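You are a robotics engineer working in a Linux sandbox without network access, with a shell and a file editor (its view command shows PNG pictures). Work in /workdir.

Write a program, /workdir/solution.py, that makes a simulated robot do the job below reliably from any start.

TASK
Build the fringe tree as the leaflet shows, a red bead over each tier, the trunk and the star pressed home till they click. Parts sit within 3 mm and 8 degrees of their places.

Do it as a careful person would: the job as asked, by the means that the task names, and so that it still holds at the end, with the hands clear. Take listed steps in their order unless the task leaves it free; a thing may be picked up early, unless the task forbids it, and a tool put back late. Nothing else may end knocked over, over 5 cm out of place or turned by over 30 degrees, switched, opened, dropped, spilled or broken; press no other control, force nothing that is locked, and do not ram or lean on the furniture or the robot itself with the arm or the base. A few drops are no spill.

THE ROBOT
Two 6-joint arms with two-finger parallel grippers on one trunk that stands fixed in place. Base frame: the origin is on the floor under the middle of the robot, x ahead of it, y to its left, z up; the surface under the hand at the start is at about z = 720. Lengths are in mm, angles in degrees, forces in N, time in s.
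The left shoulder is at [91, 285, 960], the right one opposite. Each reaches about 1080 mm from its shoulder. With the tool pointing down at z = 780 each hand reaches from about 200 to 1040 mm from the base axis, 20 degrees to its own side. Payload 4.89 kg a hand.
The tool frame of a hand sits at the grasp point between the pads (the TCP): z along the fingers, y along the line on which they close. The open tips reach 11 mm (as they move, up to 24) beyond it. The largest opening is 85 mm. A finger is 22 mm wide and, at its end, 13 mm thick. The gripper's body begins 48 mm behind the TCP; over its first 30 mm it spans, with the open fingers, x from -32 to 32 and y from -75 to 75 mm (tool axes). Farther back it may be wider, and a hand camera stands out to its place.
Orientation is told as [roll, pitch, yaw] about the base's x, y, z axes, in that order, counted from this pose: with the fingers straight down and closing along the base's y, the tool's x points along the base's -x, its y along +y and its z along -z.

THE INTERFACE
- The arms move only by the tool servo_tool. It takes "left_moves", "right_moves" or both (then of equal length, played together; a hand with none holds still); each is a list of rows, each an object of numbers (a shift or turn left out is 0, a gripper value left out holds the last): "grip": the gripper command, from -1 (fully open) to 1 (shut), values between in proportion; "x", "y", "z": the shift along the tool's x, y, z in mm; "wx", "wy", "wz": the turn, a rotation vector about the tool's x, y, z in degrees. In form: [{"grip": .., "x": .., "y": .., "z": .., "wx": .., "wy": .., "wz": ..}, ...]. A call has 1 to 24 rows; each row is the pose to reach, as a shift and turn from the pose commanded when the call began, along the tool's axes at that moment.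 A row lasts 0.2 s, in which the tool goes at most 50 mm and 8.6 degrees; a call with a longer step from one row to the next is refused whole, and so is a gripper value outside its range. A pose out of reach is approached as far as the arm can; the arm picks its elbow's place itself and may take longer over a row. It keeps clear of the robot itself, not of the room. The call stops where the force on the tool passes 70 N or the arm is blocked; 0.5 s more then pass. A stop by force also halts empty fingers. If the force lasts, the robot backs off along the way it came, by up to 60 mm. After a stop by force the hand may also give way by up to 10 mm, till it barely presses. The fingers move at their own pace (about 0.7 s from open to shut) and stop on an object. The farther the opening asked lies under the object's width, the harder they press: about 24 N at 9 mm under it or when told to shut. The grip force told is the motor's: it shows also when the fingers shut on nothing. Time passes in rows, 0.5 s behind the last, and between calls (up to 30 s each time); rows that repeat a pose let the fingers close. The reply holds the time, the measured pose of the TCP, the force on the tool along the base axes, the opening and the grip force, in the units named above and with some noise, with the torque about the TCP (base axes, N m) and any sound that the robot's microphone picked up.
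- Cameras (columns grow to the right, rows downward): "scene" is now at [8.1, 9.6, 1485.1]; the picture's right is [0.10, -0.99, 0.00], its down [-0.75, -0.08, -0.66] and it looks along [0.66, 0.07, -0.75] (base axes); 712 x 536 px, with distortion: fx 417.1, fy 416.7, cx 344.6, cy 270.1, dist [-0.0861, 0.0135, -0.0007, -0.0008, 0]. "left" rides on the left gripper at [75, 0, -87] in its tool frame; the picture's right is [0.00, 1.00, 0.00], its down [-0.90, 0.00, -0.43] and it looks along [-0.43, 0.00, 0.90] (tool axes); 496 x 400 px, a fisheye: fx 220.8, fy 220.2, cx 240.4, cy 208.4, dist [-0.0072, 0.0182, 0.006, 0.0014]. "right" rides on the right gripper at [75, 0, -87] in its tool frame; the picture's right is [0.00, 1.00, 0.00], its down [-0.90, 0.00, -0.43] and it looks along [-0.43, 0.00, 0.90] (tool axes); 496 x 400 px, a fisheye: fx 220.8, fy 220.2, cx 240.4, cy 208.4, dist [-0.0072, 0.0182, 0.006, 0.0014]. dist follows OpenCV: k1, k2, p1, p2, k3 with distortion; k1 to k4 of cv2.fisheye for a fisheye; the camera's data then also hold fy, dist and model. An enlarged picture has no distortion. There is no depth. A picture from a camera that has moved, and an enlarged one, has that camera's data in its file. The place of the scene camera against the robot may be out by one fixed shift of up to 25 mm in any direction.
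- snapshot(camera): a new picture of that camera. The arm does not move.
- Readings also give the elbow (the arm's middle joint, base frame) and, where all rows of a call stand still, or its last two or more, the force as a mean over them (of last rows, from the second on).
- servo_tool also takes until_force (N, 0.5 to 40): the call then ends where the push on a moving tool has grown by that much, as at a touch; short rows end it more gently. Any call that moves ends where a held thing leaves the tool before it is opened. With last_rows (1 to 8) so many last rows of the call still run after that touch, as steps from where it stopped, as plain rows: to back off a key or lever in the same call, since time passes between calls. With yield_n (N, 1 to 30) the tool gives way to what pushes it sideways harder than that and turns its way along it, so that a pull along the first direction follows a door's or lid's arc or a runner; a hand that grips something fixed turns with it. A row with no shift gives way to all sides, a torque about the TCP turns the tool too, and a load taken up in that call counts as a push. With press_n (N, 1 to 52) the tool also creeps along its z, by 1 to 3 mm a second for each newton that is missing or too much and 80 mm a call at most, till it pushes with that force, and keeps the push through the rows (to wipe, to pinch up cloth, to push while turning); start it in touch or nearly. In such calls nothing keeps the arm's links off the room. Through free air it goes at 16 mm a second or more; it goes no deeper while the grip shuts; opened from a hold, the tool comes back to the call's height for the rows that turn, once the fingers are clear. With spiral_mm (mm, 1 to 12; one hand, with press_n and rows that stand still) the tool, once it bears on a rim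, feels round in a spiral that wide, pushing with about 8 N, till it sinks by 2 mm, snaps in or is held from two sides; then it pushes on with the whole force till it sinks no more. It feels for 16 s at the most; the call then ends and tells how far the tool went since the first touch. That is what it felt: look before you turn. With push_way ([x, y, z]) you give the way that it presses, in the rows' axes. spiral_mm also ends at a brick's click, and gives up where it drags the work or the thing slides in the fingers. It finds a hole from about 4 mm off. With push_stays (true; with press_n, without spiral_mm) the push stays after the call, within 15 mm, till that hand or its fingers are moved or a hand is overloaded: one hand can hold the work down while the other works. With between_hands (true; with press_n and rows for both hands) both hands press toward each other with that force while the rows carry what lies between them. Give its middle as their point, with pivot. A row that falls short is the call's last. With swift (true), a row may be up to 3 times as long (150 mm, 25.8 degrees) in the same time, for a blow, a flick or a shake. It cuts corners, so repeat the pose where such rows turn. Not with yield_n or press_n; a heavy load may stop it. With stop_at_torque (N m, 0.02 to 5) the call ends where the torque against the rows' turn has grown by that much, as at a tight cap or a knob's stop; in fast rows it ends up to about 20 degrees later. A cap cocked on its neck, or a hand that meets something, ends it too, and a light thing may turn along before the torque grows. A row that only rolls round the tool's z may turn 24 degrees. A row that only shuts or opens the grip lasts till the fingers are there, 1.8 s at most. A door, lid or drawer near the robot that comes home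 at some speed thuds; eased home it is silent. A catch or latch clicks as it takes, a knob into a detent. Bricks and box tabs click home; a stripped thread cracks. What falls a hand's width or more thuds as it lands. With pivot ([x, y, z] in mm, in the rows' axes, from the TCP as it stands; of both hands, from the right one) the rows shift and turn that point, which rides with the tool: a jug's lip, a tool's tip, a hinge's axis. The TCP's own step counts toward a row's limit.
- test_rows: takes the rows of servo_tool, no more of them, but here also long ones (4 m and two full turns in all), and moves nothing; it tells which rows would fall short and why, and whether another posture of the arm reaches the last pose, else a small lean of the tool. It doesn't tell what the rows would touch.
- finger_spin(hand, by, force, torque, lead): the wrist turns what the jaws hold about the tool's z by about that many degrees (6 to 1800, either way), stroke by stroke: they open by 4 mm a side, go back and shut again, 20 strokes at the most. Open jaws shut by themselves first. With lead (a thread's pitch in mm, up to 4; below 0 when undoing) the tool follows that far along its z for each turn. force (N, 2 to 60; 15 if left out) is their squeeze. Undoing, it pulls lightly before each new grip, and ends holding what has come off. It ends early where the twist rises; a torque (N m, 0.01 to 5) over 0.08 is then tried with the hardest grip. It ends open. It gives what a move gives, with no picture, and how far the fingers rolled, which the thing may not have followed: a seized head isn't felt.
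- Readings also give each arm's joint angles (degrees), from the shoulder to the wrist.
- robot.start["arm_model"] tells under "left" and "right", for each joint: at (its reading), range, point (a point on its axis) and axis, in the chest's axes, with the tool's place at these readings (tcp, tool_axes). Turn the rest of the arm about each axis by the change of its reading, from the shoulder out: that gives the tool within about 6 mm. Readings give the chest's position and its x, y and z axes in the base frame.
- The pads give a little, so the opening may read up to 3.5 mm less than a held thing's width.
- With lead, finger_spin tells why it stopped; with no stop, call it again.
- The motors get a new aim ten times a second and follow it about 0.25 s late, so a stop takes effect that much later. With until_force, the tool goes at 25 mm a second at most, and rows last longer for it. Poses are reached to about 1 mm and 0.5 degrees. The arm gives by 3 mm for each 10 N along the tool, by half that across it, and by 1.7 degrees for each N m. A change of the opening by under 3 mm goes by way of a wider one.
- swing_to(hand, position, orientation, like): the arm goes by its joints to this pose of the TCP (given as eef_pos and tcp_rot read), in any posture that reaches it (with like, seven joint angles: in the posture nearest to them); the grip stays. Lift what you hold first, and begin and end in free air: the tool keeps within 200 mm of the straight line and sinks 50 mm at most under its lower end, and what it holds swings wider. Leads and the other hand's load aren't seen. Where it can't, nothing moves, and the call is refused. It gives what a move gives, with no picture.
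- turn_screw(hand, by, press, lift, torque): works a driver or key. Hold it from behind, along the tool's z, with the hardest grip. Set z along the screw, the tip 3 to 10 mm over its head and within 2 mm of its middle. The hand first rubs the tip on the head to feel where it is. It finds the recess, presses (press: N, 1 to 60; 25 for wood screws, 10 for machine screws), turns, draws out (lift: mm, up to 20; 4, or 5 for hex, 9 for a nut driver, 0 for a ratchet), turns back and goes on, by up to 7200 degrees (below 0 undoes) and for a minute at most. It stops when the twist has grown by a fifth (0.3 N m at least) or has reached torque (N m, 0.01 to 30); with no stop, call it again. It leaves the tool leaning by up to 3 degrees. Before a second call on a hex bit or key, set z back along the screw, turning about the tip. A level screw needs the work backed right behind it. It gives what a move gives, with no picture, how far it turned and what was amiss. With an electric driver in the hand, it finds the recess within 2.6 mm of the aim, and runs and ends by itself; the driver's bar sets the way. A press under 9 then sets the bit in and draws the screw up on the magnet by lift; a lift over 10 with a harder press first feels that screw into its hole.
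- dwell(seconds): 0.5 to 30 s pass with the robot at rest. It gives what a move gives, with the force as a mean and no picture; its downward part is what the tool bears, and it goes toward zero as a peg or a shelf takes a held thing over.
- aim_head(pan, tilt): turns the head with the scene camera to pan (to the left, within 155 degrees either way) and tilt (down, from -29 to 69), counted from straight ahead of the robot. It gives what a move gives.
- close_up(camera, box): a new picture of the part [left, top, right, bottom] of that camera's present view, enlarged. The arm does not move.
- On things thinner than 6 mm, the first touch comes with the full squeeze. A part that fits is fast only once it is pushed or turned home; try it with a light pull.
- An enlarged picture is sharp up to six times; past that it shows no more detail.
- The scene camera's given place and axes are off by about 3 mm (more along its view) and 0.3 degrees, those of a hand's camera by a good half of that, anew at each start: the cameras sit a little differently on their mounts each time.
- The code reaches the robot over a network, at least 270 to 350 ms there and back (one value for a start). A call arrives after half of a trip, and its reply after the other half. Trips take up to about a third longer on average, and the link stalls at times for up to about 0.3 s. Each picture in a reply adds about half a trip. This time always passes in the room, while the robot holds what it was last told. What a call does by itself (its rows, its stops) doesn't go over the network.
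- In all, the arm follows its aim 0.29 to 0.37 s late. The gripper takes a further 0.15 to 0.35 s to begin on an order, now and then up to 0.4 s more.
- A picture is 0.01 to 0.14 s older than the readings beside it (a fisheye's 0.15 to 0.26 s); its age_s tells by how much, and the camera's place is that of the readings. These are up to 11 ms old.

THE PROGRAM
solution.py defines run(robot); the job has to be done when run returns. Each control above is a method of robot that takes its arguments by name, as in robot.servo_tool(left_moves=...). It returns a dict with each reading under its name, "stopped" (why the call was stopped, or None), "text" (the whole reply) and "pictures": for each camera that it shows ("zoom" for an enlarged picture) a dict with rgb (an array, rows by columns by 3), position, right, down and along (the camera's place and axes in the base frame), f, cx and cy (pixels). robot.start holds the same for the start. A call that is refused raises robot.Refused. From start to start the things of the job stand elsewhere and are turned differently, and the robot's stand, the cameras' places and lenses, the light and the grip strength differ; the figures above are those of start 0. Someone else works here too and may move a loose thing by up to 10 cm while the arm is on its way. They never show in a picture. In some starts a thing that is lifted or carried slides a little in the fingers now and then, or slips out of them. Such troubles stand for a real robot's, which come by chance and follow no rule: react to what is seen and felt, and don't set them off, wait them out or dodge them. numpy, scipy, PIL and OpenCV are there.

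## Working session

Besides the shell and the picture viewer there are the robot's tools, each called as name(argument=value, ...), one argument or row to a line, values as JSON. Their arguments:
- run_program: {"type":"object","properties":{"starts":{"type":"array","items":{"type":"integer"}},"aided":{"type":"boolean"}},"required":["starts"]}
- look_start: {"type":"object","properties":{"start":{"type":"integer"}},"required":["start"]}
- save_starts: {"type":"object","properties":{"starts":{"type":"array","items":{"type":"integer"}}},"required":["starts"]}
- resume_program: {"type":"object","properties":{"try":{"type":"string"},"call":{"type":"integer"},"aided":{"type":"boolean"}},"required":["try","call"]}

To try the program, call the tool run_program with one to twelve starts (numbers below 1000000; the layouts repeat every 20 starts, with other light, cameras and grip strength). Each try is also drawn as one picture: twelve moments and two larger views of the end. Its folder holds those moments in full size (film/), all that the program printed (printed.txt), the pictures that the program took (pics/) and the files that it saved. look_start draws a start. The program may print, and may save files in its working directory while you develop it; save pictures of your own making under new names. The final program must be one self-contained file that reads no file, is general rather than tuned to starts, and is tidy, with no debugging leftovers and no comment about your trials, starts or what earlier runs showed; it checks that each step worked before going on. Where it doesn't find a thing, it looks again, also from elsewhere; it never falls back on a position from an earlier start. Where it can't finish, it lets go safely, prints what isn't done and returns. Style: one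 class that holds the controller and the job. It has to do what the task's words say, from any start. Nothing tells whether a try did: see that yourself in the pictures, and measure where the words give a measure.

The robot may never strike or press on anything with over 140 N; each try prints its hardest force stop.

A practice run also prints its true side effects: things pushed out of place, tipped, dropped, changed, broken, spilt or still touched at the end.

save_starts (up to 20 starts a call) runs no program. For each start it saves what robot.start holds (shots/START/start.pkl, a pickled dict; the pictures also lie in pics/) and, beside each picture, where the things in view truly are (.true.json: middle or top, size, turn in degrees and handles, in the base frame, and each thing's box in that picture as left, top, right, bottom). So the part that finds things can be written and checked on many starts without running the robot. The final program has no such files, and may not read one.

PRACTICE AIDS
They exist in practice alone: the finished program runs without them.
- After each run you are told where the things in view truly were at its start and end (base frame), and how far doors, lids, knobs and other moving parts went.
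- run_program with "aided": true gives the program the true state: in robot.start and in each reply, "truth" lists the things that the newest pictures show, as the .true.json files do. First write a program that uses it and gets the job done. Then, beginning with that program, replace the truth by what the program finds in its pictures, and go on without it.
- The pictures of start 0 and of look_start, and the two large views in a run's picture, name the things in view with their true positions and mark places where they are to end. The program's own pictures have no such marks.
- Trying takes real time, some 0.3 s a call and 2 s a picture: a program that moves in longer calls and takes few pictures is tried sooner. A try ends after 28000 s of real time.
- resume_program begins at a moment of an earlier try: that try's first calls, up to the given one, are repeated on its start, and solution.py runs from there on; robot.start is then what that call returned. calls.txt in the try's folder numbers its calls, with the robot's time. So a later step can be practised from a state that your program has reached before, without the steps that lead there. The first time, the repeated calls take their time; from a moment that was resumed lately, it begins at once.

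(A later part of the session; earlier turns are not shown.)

```bash
cd /workdir && sed -n 1,520p core.py
```

```text
"""Builds the fringe tree: trunk, five tiers with a bead over each, and the star.

The scene camera maps the table; a hand camera measures each part by fitting its
outline, on the table and again in the fingers. Parts are held with the hand
leaning, so that the trunk passes in front of the gripper while a part is led
all the way down to its seat.
"""
import itertools

import cv2
import numpy as np
from scipy import ndimage
from scipy.spatial.transform import Rotation

HANDS = {'left': 1, 'right': -1}
UP = np.array([0., 0., 1.])
TOOL_DOWN = np.diag([-1., 1., -1.])
CAMERA_PLACE = np.array([75., 0., -87.])
CAMERA_AXES = np.array([[0., 1., 0.], [-.9026, 0., -.4304], [-.4304, 0., .9026]])
LEAN = 50.
SHUT = 0.

# The kit, in mm. A part's origin is the lower end of its bore or foot.
TIERS = {'largest tier': (66., 48.), 'large tier': (57., 44.), 'medium tier': (48., 40.),
         'small tier': (39., 36.), 'smallest tier': (30., 33.)}
HUB, BEAD = 12., 15.
STAND_TOP, HOLDER_TOP = 46., 30.
FOOT, COLLAR_TOP, SHOULDER, TRUNK = 24., 64., 201.5, 212.

# Colours as log(red / green), log(blue / green) against the table's grey.
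COLOURS = {'red': (1.1, -.15), 'tan': (.25, -.35), 'green': (-.35, -.45), 'brown': (.45, -.45),
           'yellow': (.25, -1.2), 'plaster': (.04, -.08)}

# The hand as spheres (x, y, z, radius) in tool axes, without its fingertips.
HAND_BODY = np.array(
    [(0, side * y, z, r) for side in (-1, 1)
     for y, z, r in ((42, -20, 14), (70, -38, 17), (72, -62, 17), (68, -86, 17), (20, -35, 20), (20, -70, 27))]
    + [(0, 0, z, 40) for z in (-110, -150, -190)]
    + [(-40, 0, -98, 21), (-40, 0, -122, 21), (84, 0, -104, 23), (55, 0, -116, 10)], float)


def lathe(*profile):
    """Points on the rings (radius, z) of a convex turned body."""
    angle = np.linspace(0, 2 * np.pi, 60, endpoint=False)
    return np.vstack([np.column_stack([r * np.cos(angle), r * np.sin(angle), np.full(60, z)])
                      for r, z in profile])


def star_point(index):
    """The corners of one of the star's five points."""
    angle = np.radians(72 * index + np.array([-36, 0, 36, 0]))
    radius = np.array([13.3, 28, 13.3, 0])
    return np.array([(r * np.sin(a), y, 31 + r * np.cos(a)) for r, a in zip(radius, angle) for y in (-6, 6)])


# A shape is a list of convex pieces (points, colour, 1 for a solid or -1 for a hole).
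SHAPES = {
    'stand': [(lathe((56.2, 0)), 'plaster', 1)],
    'bead': [(lathe((7, 0), (9.2, 2.6), (10.1, 5.8), (10.1, 9.2), (9.2, 12.4), (7, BEAD)), 'red', 1),
             (lathe((4.55, BEAD - 1.1)), 'red', -1)],
    'trunk': [(lathe((4, 0), (5, 1), (5, FOOT)), 'brown', 1), (lathe((9, FOOT), (9, COLLAR_TOP)), 'brown', 1)]
    + [(lathe((4, low), (4, high)), 'brown', 1) for low, high in ((COLLAR_TOP, 140), (140, SHOULDER))]
    + [(lathe((2.5, SHOULDER), (2.5, TRUNK - 1.4), (1.3, TRUNK)), 'brown', 1)],
    'star': [(star_point(i), 'yellow', 1) for i in range(5)] + [(lathe((8, 0), (8, 11.5), (5, 17)), 'yellow', 1)],
    **{name: [(lathe((12.5, 2), (12.5, HUB - 1.4), (11.1, HUB)), 'tan', 1),
              (lathe((15, 0), (radius, HUB - height + 1)), 'green', 1)]
       for name, (radius, height) in TIERS.items()},
}

# For each part: its width between the pads, and the height at which their lower corner meets its axis.
GRASPS = {'bead': (20.5, 1.2), 'trunk': (8., COLLAR_TOP + 2.5), 'star': (12., 19.),
          **{name: (25., 3.2) for name in TIERS}}


def unit(vector):
    return vector / np.linalg.norm(vector, axis=-1, keepdims=True)


def turned(vector):
    """The rotation matrix of a rotation vector in degrees."""
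    return Rotation.from_rotvec(vector, degrees=True).as_matrix()


def turn_of(matrix):
    return Rotation.from_matrix(matrix).as_rotvec(degrees=True)


def leaning(azimuth, lean=LEAN):
    """Tool axes with the fingers leaning toward the azimuth and the camera on top."""
    return turned(UP * azimuth) @ turned([0, -lean, 0]) @ np.diag([1., -1., -1.])


def fingertip(opening):
    """How far the fingers reach beyond the tool's point at an opening."""
    return np.sqrt(57.15 ** 2 - (opening / 2 - 5.1) ** 2) - 32.9


def azimuth_of(axes):
    return np.degrees(np.arctan2(axes[0, 1], -axes[1, 1]))


def tilt_of(axes):
    return np.degrees(np.arccos(np.clip(axes[2, 2], -1, 1)))


class FringeTree:
    """The controller and the job."""

    def __init__(self, robot):
        self.robot = robot
        self.state = dict(robot.start)
        self.lenses = dict(robot.start['pictures'])
        self.arms = {hand: self.measure_arm(robot.start['arm_model'][hand]) for hand in HANDS}
        self.mount_error = {camera: np.zeros(6) for camera in self.lenses}
        self.grey = {camera: self.grey_of(view) for camera, view in self.lenses.items()}
        self.table = 720.
        self.things = []
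        self.holder = []
        self.unknown = None
        self.stand = None
        self.trunk = None
        self.stack = 0.
        self.done = []
        self.hand = 'right'
        self.held = None
        self.clicked = False

    # ------------------------------------------------------------------ motion

    def call(self, control, **arguments):
        reply = getattr(self.robot, control)(**arguments)
        self.state.update(reply)
        self.clicked |= 'snap' in reply['text'] or 'click' in reply['text']
        return reply

    def pose(self, hand=None):
        hand = hand or self.hand
        axes = Rotation.from_euler('xyz', self.state[hand + '_tcp_rot'], degrees=True).as_matrix() @ TOOL_DOWN
        return np.array(self.state[hand + '_eef_pos'], float), axes

    def opening(self):
        return self.state[self.hand + '_gripper_width']

    def rows_for(self, poses, opening=None):
        origin, axes = self.pose()
        rows = []
        for place, aim in poses:
            values = np.r_[axes.T @ (place - origin), turn_of(axes.T @ aim)]
            rows.append(dict(zip(('x', 'y', 'z', 'wx', 'wy', 'wz'), map(float, values))))
            if opening is not None:
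                rows[-1]['grip'] = float(np.clip(1 - opening / 42.5, -1, 1))
        return rows

    def play(self, poses, opening=None, **options):
        """Runs through the poses, a row each; tells whether the arm was stopped on the way."""
        calls = int(np.ceil(len(poses) / 22))
        for indices in np.array_split(np.arange(len(poses)), calls):
            rows = self.rows_for([poses[i] for i in indices], opening)
            stopped = self.call('servo_tool', **{self.hand + '_moves': rows}, **options)['stopped']
            if self.held and self.opening() < GRASPS[self.held[0]][0] - 5:
                name, self.held = self.held[0], None
                raise RuntimeError('the %s slipped out of the fingers' % name)
            if stopped:
                return True
        return False

    @staticmethod
    def line(start, end, speed):
        """Poses a row apart on the straight way between two poses."""
        turn = turn_of(start[1].T @ end[1])
        count = int(np.ceil(max(np.linalg.norm(end[0] - start[0]) * 5 / speed, np.linalg.norm(turn) / 7, 1e-3)))
        return [(start[0] + (end[0] - start[0]) * t, start[1] @ turned(turn * t))
                for t in np.arange(1, count + 1) / count]

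    def move(self, place, axes=None, speed=120., opening=None, **options):
        """A straight move that comes to rest; tells whether it was stopped."""
        start = self.pose()
        poses = self.line(start, (place, start[1] if axes is None else axes), speed)
        return self.play(poses + poses[-1:], opening, **options)

    def settle(self, place, axes, tolerance=.7):
        """Corrects what is left of the arm's error after a move."""
        for _ in range(3):
            now = self.pose()[0]
            if np.linalg.norm((place - now) * [1, 1, .5]) < tolerance:
                break
            self.move(now + (place - now) * .6, axes, 40)

    def set_opening(self, opening):
        self.play([self.pose()], opening)

    def swing(self, start, end, speed):
        """Poses that take the wrist round the shoulder without winding it past its stop."""
        arm = self.arms[self.hand]
        wrists = [place - axes[:, 2] * arm['hand'] - arm['base'] for place, axes in (start, end)]
        polar = np.array([(np.hypot(*wrist[:2]), np.arctan2(wrist[1], wrist[0])) for wrist in wrists])
        spin = self.winding(self.hand, *end) - self.winding(self.hand, *start)
        rest = turn_of(start[1].T @ turned(-UP * spin) @ end[1])

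        def at(t):
            axes = turned(UP * spin * t) @ start[1] @ turned(rest * t)
            radius, angle = polar[0] + (polar[1] - polar[0]) * t
            place = arm['base'] + radius * np.array([np.cos(angle), np.sin(angle), 0]) + axes[:, 2] * arm['hand']
            place[2] = start[0][2] + (end[0][2] - start[0][2]) * t
            return place, axes

        longest = np.linalg.norm(np.diff([at(t)[0] for t in np.linspace(0, 1, 11)], axis=0), axis=1).max() * 10
        count = int(np.ceil(max(longest * 5 / speed, np.hypot(spin, np.linalg.norm(rest)) / 7.5, 1e-3)))
        return [at(t) for t in np.arange(1, count + 1) / count]

    def above(self, pose, rise):
        """A pose lifted, and drawn in toward the shoulder as far as the arm's reach demands."""
        place = pose[0] + UP * rise
        inward = unit((self.arms[self.hand]['base'] - place) * [1, 1, 0])
        options = [place + inward * pull for pull in np.arange(0, rise + 1, 20)]
        return max(options, key=lambda option: min(.1, self.skeleton(self.hand, option, pose[1])[1])), pose[1]

    def route(self, place, axes, speed):
        """The lowest way up, over and down to a pose that keeps clear of everything."""
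        start, end = self.pose(), (place, axes)

        def clear(poses, margin):
            return all(self.clearance(self.hand, *pose) > margin for pose in poses)

        def tops(pose):
            margin = min(25, self.clearance(self.hand, *pose)) - 4
            lifted = [(rise, self.above(pose, rise)) for rise in range(0, 450, 45)]
            return [(rise, top, self.clearance(self.hand, *top)) for rise, top in lifted
                    if clear(self.line(pose, top, 200), margin)]

        pairs = sorted(itertools.product(tops(start), tops(end)), key=lambda pair: pair[0][0] + pair[1][0])
        for wanted in (28, 14):
            for (rise, first, gap), (drop, last, other_gap) in pairs:
                if min(gap, other_gap) > wanted and clear(self.swing(first, last, 200), wanted - 3):
                    return (self.line(start, first, speed) * (rise > 0) + self.swing(first, last, speed)
                            + self.line(last, end, speed))
        raise RuntimeError('there is no free way for the %s arm' % self.hand)

    def travel(self, place, axes, opening=None):
        poses = self.route(place, axes, 130 if self.held else 210)
        if self.play(poses + poses[-1:], opening) or np.linalg.norm(self.pose()[0] - place) > 10:
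            raise RuntimeError('the %s arm was stopped on its way' % self.hand)

    def park(self):
        """Takes the working arm up and aside, out of the scene camera's view of the table."""
        side = HANDS[self.hand]
        place = self.arms[self.hand]['base'] + [540, side * 150, 240]
        if np.linalg.norm(self.pose()[0] - place) > 15:
            self.travel(place, leaning(180 + side * 100, 0))

    def use(self, hand):
        if hand != self.hand:
            self.park()
            self.hand = hand

    # ------------------------------------------------------------------ reach and clearance

    def measure_arm(self, model):
        point, axis = np.array(model['point']), np.array(model['axis'])
        along = point - np.outer((point - point[0]) @ axis[1], axis[1])
        wrist = point[6] + axis[6] * ((point[5] - point[6]) @ axis[6])
        return {'base': point[0] + self.state['chest position'],
                'upper': np.linalg.norm(along[3] - along[1]), 'fore': np.linalg.norm(along[4] - along[3]),
                'offset': abs((point[5] - point[0]) @ axis[1]), 'link': np.linalg.norm(wrist - point[5]),
                'hand': np.linalg.norm(wrist - model['tcp'])}

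    def heading(self, hand, wrist):
        offset = min(1, self.arms[hand]['offset'] / np.hypot(*wrist[:2]))
        return np.arctan2(wrist[1], wrist[0]) + HANDS[hand] * np.arcsin(offset)

    def winding(self, hand, place, axes):
        """The tool's azimuth, counted within the one full turn that the wrist allows."""
        heading = np.degrees(self.heading(hand, place - axes[:, 2] * self.arms[hand]['hand'] - self.arms[hand]['base']))
        return heading + (azimuth_of(axes) - heading) % 360

    def skeleton(self, hand, place, axes):
        """The hand and arm as spheres, and the ease of the posture: 1 at best, under 0 out of reach."""
        arm = self.arms[hand]
        wrist = place - axes[:, 2] * arm['hand']
        heading = self.heading(hand, wrist - arm['base'])
        across = np.array([-np.sin(heading), np.cos(heading), 0])
        link = unit(np.cross(axes[:, 2], across))
        middle = wrist - link * arm['link']
        outer = middle + across * HANDS[hand] * arm['offset']
        span = np.linalg.norm(outer - arm['base'])
        out = (outer - arm['base']) / span
        foot = np.clip((span ** 2 + arm['upper'] ** 2 - arm['fore'] ** 2) / (2 * span), -arm['upper'], arm['upper'])
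        elbow = arm['base'] + out * foot + np.cross(out, across) * np.sqrt(arm['upper'] ** 2 - foot ** 2)
        inward = -across * HANDS[hand] * arm['offset']
        bones = [(wrist + axes[:, 2] * 40, wrist - axes[:, 2] * 20, 3), (wrist, middle - link * 20, 4),
                 (middle, outer - inward * .15, 5), (outer, elbow, 10), (elbow + inward, arm['base'] + inward, 6)]
        spheres = [np.column_stack([place + HAND_BODY[:, :3] @ axes.T, HAND_BODY[:, 3]])]
        spheres += [np.column_stack([np.linspace(a, b, n), np.full(n, 45)]) for a, b, n in bones]
        wind = abs((azimuth_of(axes) - np.degrees(heading) + 180) % 360 - 180)
        ahead = (outer - arm['base']) @ np.cross(across, UP)
        ease = min(1, (arm['upper'] + arm['fore'] - 12 - span) / 60, (ahead - 130) / 120, (wind - 12) / 15)
        return np.vstack(spheres), ease

    def obstacles(self, ignore=None):
        """Everything known on the table as upright cylinders (x, y, radius, top)."""
        found = [(0, 0, 140, 1700)] + [(*arm['base'][:2], 90, arm['base'][2]) for arm in self.arms.values()]
        found += [(*place[:2], 43, self.table + HOLDER_TOP + 10) for place in self.holder]
        if self.stand is not None:
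            found.append((*self.stand[:2], 63, self.stand[2]))
        if self.trunk:
            place = self.trunk[0]
            found.append((*place[:2], 9, place[2] + TRUNK))
            if self.stack:
                found.append((*place[:2], 67, place[2] + COLLAR_TOP + min(self.stack, 15)))
                found.append((*place[:2], 45, place[2] + COLLAR_TOP + self.stack))
        for thing in self.things:
            if thing is not ignore:
                found += self.bulk(thing['name'], thing['place'], thing['axes'])
        return np.array(found, float)

    @staticmethod
    def bulk(name, place, axes):
        """A part as a few upright cylinders."""
        if name in TIERS:
            radius, height = TIERS[name]
            rings = [(radius, HUB - height * .7), (radius * .65, HUB - height * .45), (radius * .35 + 5, HUB)]
        else:
            rings = {'bead': [(11, BEAD)], 'star': [(28, 40), (10, 59)],
                     'trunk': [(9, z) for z in np.linspace(0, TRUNK, 9)]}[name]
        slant = np.hypot(*axes[2, :2])
        return [(*(place + axes[:, 2] * z)[:2], r, place[2] + axes[2, 2] * z + r * slant) for r, z in rings]

    def clearance(self, hand, place, axes, target=None):
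        """The least gap in mm between the arm, with its load, and the table, the things and the other arm.

        With a target, the fingers are at work on it or on the tree, and don't count.
        """
        spheres, ease = self.skeleton(hand, place, axes)
        if ease < 0:
            return -100.
        spheres = spheres[:-6]
        if target is None:
            tips = [(0, y, 10, 18) for y in (-1, 1) * np.array(self.state[hand + '_gripper_width'] / 2)]
            tips += self.load_spheres() if hand == self.hand else []
            tips = np.array(tips, float)
            spheres = np.vstack([np.column_stack([place + tips[:, :3] @ axes.T, tips[:, 3]]), spheres])
        posts = self.obstacles(target)
        aside = np.linalg.norm(spheres[:, None, :2] - posts[:, :2], axis=2) - posts[:, 2]
        gaps = np.hypot(aside.clip(0), (spheres[:, None, 2] - posts[:, 3]).clip(0)).min(axis=1)
        other = next(name for name in HANDS if name != hand)
        beside = self.skeleton(other, *self.pose(other))[0]
        apart = (np.linalg.norm(spheres[:, None, :3] - beside[:, :3], axis=2) - beside[:, 3]).min(axis=1) - 25
        gaps = np.minimum.reduce([gaps, apart, spheres[:, 2] - self.table + 10, self.gap_to_unknown(spheres)])
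        return float((gaps - spheres[:, 3]).min())

    def load_spheres(self):
        if not self.held:
            return []
        name, place, axes = self.held
        if name in TIERS:
            radius, height = TIERS[name]
            points = [(*point, 12) for point in lathe((radius - 10, HUB - height + 10))[::6]]
        else:
            points = {'bead': [(0, 0, 7, 12)], 'star': [(0, 0, 28, 30)],
                      'trunk': [(0, 0, z, 12) for z in np.linspace(5, TRUNK, 8)]}[name]
        return [(*(place + axes @ point[:3]), point[3]) for point in points]

    def gap_to_unknown(self, spheres):
        """The gap to places that weren't seen as bare table, where something as tall as a leaflet may stand."""
        if self.unknown is None:
            aside = np.zeros(len(spheres))
        else:
            aside = ndimage.map_coordinates(self.unknown, (spheres[:, :2] + [0, 1000]).T / 10, order=1, mode='nearest')
        return np.hypot(aside, (spheres[:, 2] - self.table - 270).clip(0)) + 15

    def feasible(self, hand, poses):
        """Asks the robot whether this arm reaches the poses."""
        working, self.hand = self.hand, hand
        way = self.swing(self.pose(), poses[0], 500)[1::3] + list(poses)
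        rows = self.rows_for(way[-24:])
        self.hand = working
        try:
            return 'fall short' not in self.call('test_rows', **{hand + '_moves': rows})['text']
        except self.robot.Refused:
            return True

    # ------------------------------------------------------------------ pictures

    @staticmethod
    def tones(view, blur=.7):
        """A picture as two log colour ratios and log brightness."""
        level = np.log(cv2.GaussianBlur(view['rgb'].astype(np.float32), (0, 0), blur) + 6)
        return np.dstack([level[..., 0] - level[..., 1], level[..., 2] - level[..., 1], level.mean(axis=2)])

    def grey_of(self, view):
        tones = self.tones(view)
        height, width = tones.shape[:2]
        rows = slice(height // 2, height * 3 // 4) if view.get('model') != 'fisheye' else slice(height // 8, height // 2)
        return np.r_[np.median(tones[rows, width // 4:width * 3 // 4, :2].reshape(-1, 2), axis=0), 0]

    def prepared(self, picture, camera):
        """A picture with its camera's pose corrected and its colours set against the table."""
        error = self.mount_error[camera]
        axes = np.array([picture['right'], picture['down'], picture['along']], float)
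        shift = error[:3] if camera == 'scene' else axes.T @ error[:3]
        hand = (*self.pose(), self.opening())
        return dict(picture, place=picture['position'] + shift, axes=turned(error[3:]).T @ axes, hand=hand,
                    tones=(self.tones(picture) - self.grey[camera]).astype(np.float32))

    def snapshot(self, camera):
        self.lenses[camera] = self.call('snapshot', camera=camera)['pictures'][camera]
        return self.prepared(self.lenses[camera], camera)

    def zoom(self, camera, point, half):
        """An enlarged picture of what lies within half mm of a point."""
        lens = self.lenses[camera]
        if camera == 'scene':
            view = self.prepared(lens, camera)
        else:
            place, axes = self.pose(camera)
            view = dict(lens, place=place + axes @ CAMERA_PLACE, axes=CAMERA_AXES @ axes.T)
        height, width = lens['rgb'].shape[:2]
        middle = self.project(view, point[None])[0]
        size = np.clip(lens['f'] * np.arctan2(half, np.linalg.norm(point - view['place'])), height / 12, height * .3)
        size = np.array([size * width / height, size])
        middle = np.clip(middle, size, [width, height] - size)
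        box = [int(value) for value in np.r_[middle - size, middle + size]]
        return self.prepared(self.call('close_up', camera=camera, box=box)['pictures']['zoom'], camera)

    @staticmethod
    def project(view, points):
        local = (points - view['place']) @ view['axes'].T
        flat = local[:, :2] / np.maximum(local[:, 2:], 1e-3)
        radius = np.linalg.norm(flat, axis=1, keepdims=True) + 1e-9
        if view.get('model') == 'fisheye':
            angle = np.arctan(radius)
            flat = flat * angle / radius * np.polyval([*view['dist'][::-1], 1], angle ** 2)
        elif view.get('dist') is not None:
            flat = flat * np.polyval([view['dist'][1], view['dist'][0], 1], radius ** 2)
        return flat * [view['f'], view.get('fy', view['f'])] + [view['cx'], view['cy']]

    @staticmethod
    def ground(view, pixels, height):
        """Where the rays through some pixels meet a level plane."""
        lens = np.array([[view['f'], 0, view['cx']], [0, view.get('fy', view['f']), view['cy']], [0, 0, 1]])
        undo = cv2.fisheye.undistortPoints if view.get('model') == 'fisheye' else cv2.undistortPoints
        flat = undo(np.array(pixels, float).reshape(-1, 1, 2), lens, np.array(view.get('dist', [0.] * 4), float))
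        rays = np.column_stack([flat[:, 0], np.ones(len(flat))]) @ view['axes']
        return view['place'] + rays * (height - view['place'][2]) / np.minimum(rays[:, 2:], -1e-3)

    # ------------------------------------------------------------------ fitting outlines

    @staticmethod
    def in_sight(view, points):
        """Which points a camera sees past the working hand."""
        place, axes, opening = view['hand']
        eye, rays = (view['place'] - place) @ axes, (points - view['place']) @ axes + 1e-9
        tip, half = fingertip(opening), opening / 2
        boxes = np.array([[(-12, half - 1, tip - 39), (12, half + 16, tip + 1)],
                          [(-20, half, -75), (20, half + 24, tip - 40)],
                          [(-8, half, -75), (8, half + 55, tip - 55)], [(-30, -1, -150), (30, 40, -47)]])
        depths = (np.vstack([boxes, boxes * [1, -1, 1]])[:, :, None] - eye) / rays
        return (depths.min(axis=1).max(axis=2) > depths.max(axis=1).min(axis=2).clip(max=1)).all(axis=0)

    def shape(self, name):
        """The pieces of a part, or of the treetop: the bare end of the trunk and the last part on it."""
        if name != 'treetop':
            return SHAPES[name]
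        top = COLLAR_TOP + self.stack
        pieces = [(lathe((4, max(top - 1, TRUNK - 75)), (4, SHOULDER)), 'brown', 1), SHAPES['trunk'][-1]]
        if top > TRUNK - 50:
            last = self.done[-1]
            points, colour, _ = SHAPES[last][0]
            pieces.append((points + UP * (top - points[:, 2].max()), colour, 1))
        return pieces

    def outline(self, view, shape, place, axes, span):
        """Samples of a part's outline: points of the part, outward normals in the picture, colours."""
        pieces = []
        for points, colour, sign in shape:
            world = place + points @ axes.T
            depth = (world - view['place']) @ view['axes'][2]
            facing = (view['place'] - world[0]) @ axes[:, 2] > .3 * depth[0]
            if depth.min() > 12 and (sign > 0 or facing):
                pixels = self.project(view, world)
                order = cv2.convexHull(pixels.astype(np.float32), returnPoints=False).ravel()
                pieces.append((points[order], pixels[order], depth[order], colour, sign))
        samples = [(np.zeros((0, 3)), np.zeros((0, 2)), np.zeros(0, str))]
        for index, (points, pixels, depth, colour, sign) in enumerate(pieces):
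            sides = np.roll(pixels, -1, axis=0) - pixels
            lengths = np.linalg.norm(sides, axis=1) + 1e-9
            ends = np.cumsum(lengths)
            marks = np.linspace(0, ends[-1], int(np.clip(ends[-1] / 4, 16, 110)), endpoint=False)
            side = np.searchsorted(ends, marks, 'right')
            after = (side + 1) % len(points)
            share = 1 - (ends[side] - marks) / lengths[side]
            spots = pixels[side] + sides[side] * share[:, None]
            share = share * depth[side] / (share * depth[side] + (1 - share) * depth[after])
            on_part = points[side] + (points[after] - points[side]) * share[:, None]
            normals = sign * sides[side][:, ::-1] * [1, -1] / lengths[side, None]
            keep = (spots > 5).all(axis=1) & (spots < np.array(view['rgb'].shape[1::-1]) - 6).all(axis=1)
            keep &= (on_part[:, 2] >= span[0]) & (on_part[:, 2] <= span[1]) & self.in_sight(view, place + on_part @ axes.T)
            for other, (_, cover, _, shade, solid) in enumerate(pieces):
                if other != index and sign > 0 and solid > 0 and (shade == colour or other < index):
                    edges = np.roll(cover, -1, axis=0) - cover
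                    to = (spots + normals * 1.5)[:, None] - cover
                    keep &= (edges[:, 0] * to[..., 1] - edges[:, 1] * to[..., 0] < 0).any(axis=1)
            samples.append((on_part[keep], normals[keep], np.full(keep.sum(), colour)))
        return [np.concatenate(column) for column in zip(*samples)]

    @staticmethod
    def sample(image, pixels):
        pixels = pixels.astype(np.float32)
        return cv2.remap(image, pixels[..., 0], pixels[..., 1], cv2.INTER_LINEAR, borderMode=cv2.BORDER_REPLICATE)

    @staticmethod
    def unlike(tones, colour):
        """How far tones are from a colour, pale or deep: 0 if they match it, 1 if they are something else."""
        strength = np.hypot(*colour[:2])
        depth = np.clip(tones[..., :2] @ colour[:2] / (strength ** 2 + 1e-6), .75, 1.3)
        distance = np.linalg.norm(tones[..., :2] - depth[..., None] * colour[:2], axis=-1)
        if len(colour) > 2:
            distance = np.hypot(distance, max(.4 - .45 * strength, 0) * (tones[..., 2] - colour[2]))
        return np.minimum(distance / (.2 + .2 * strength), 1).astype(np.float32)
```

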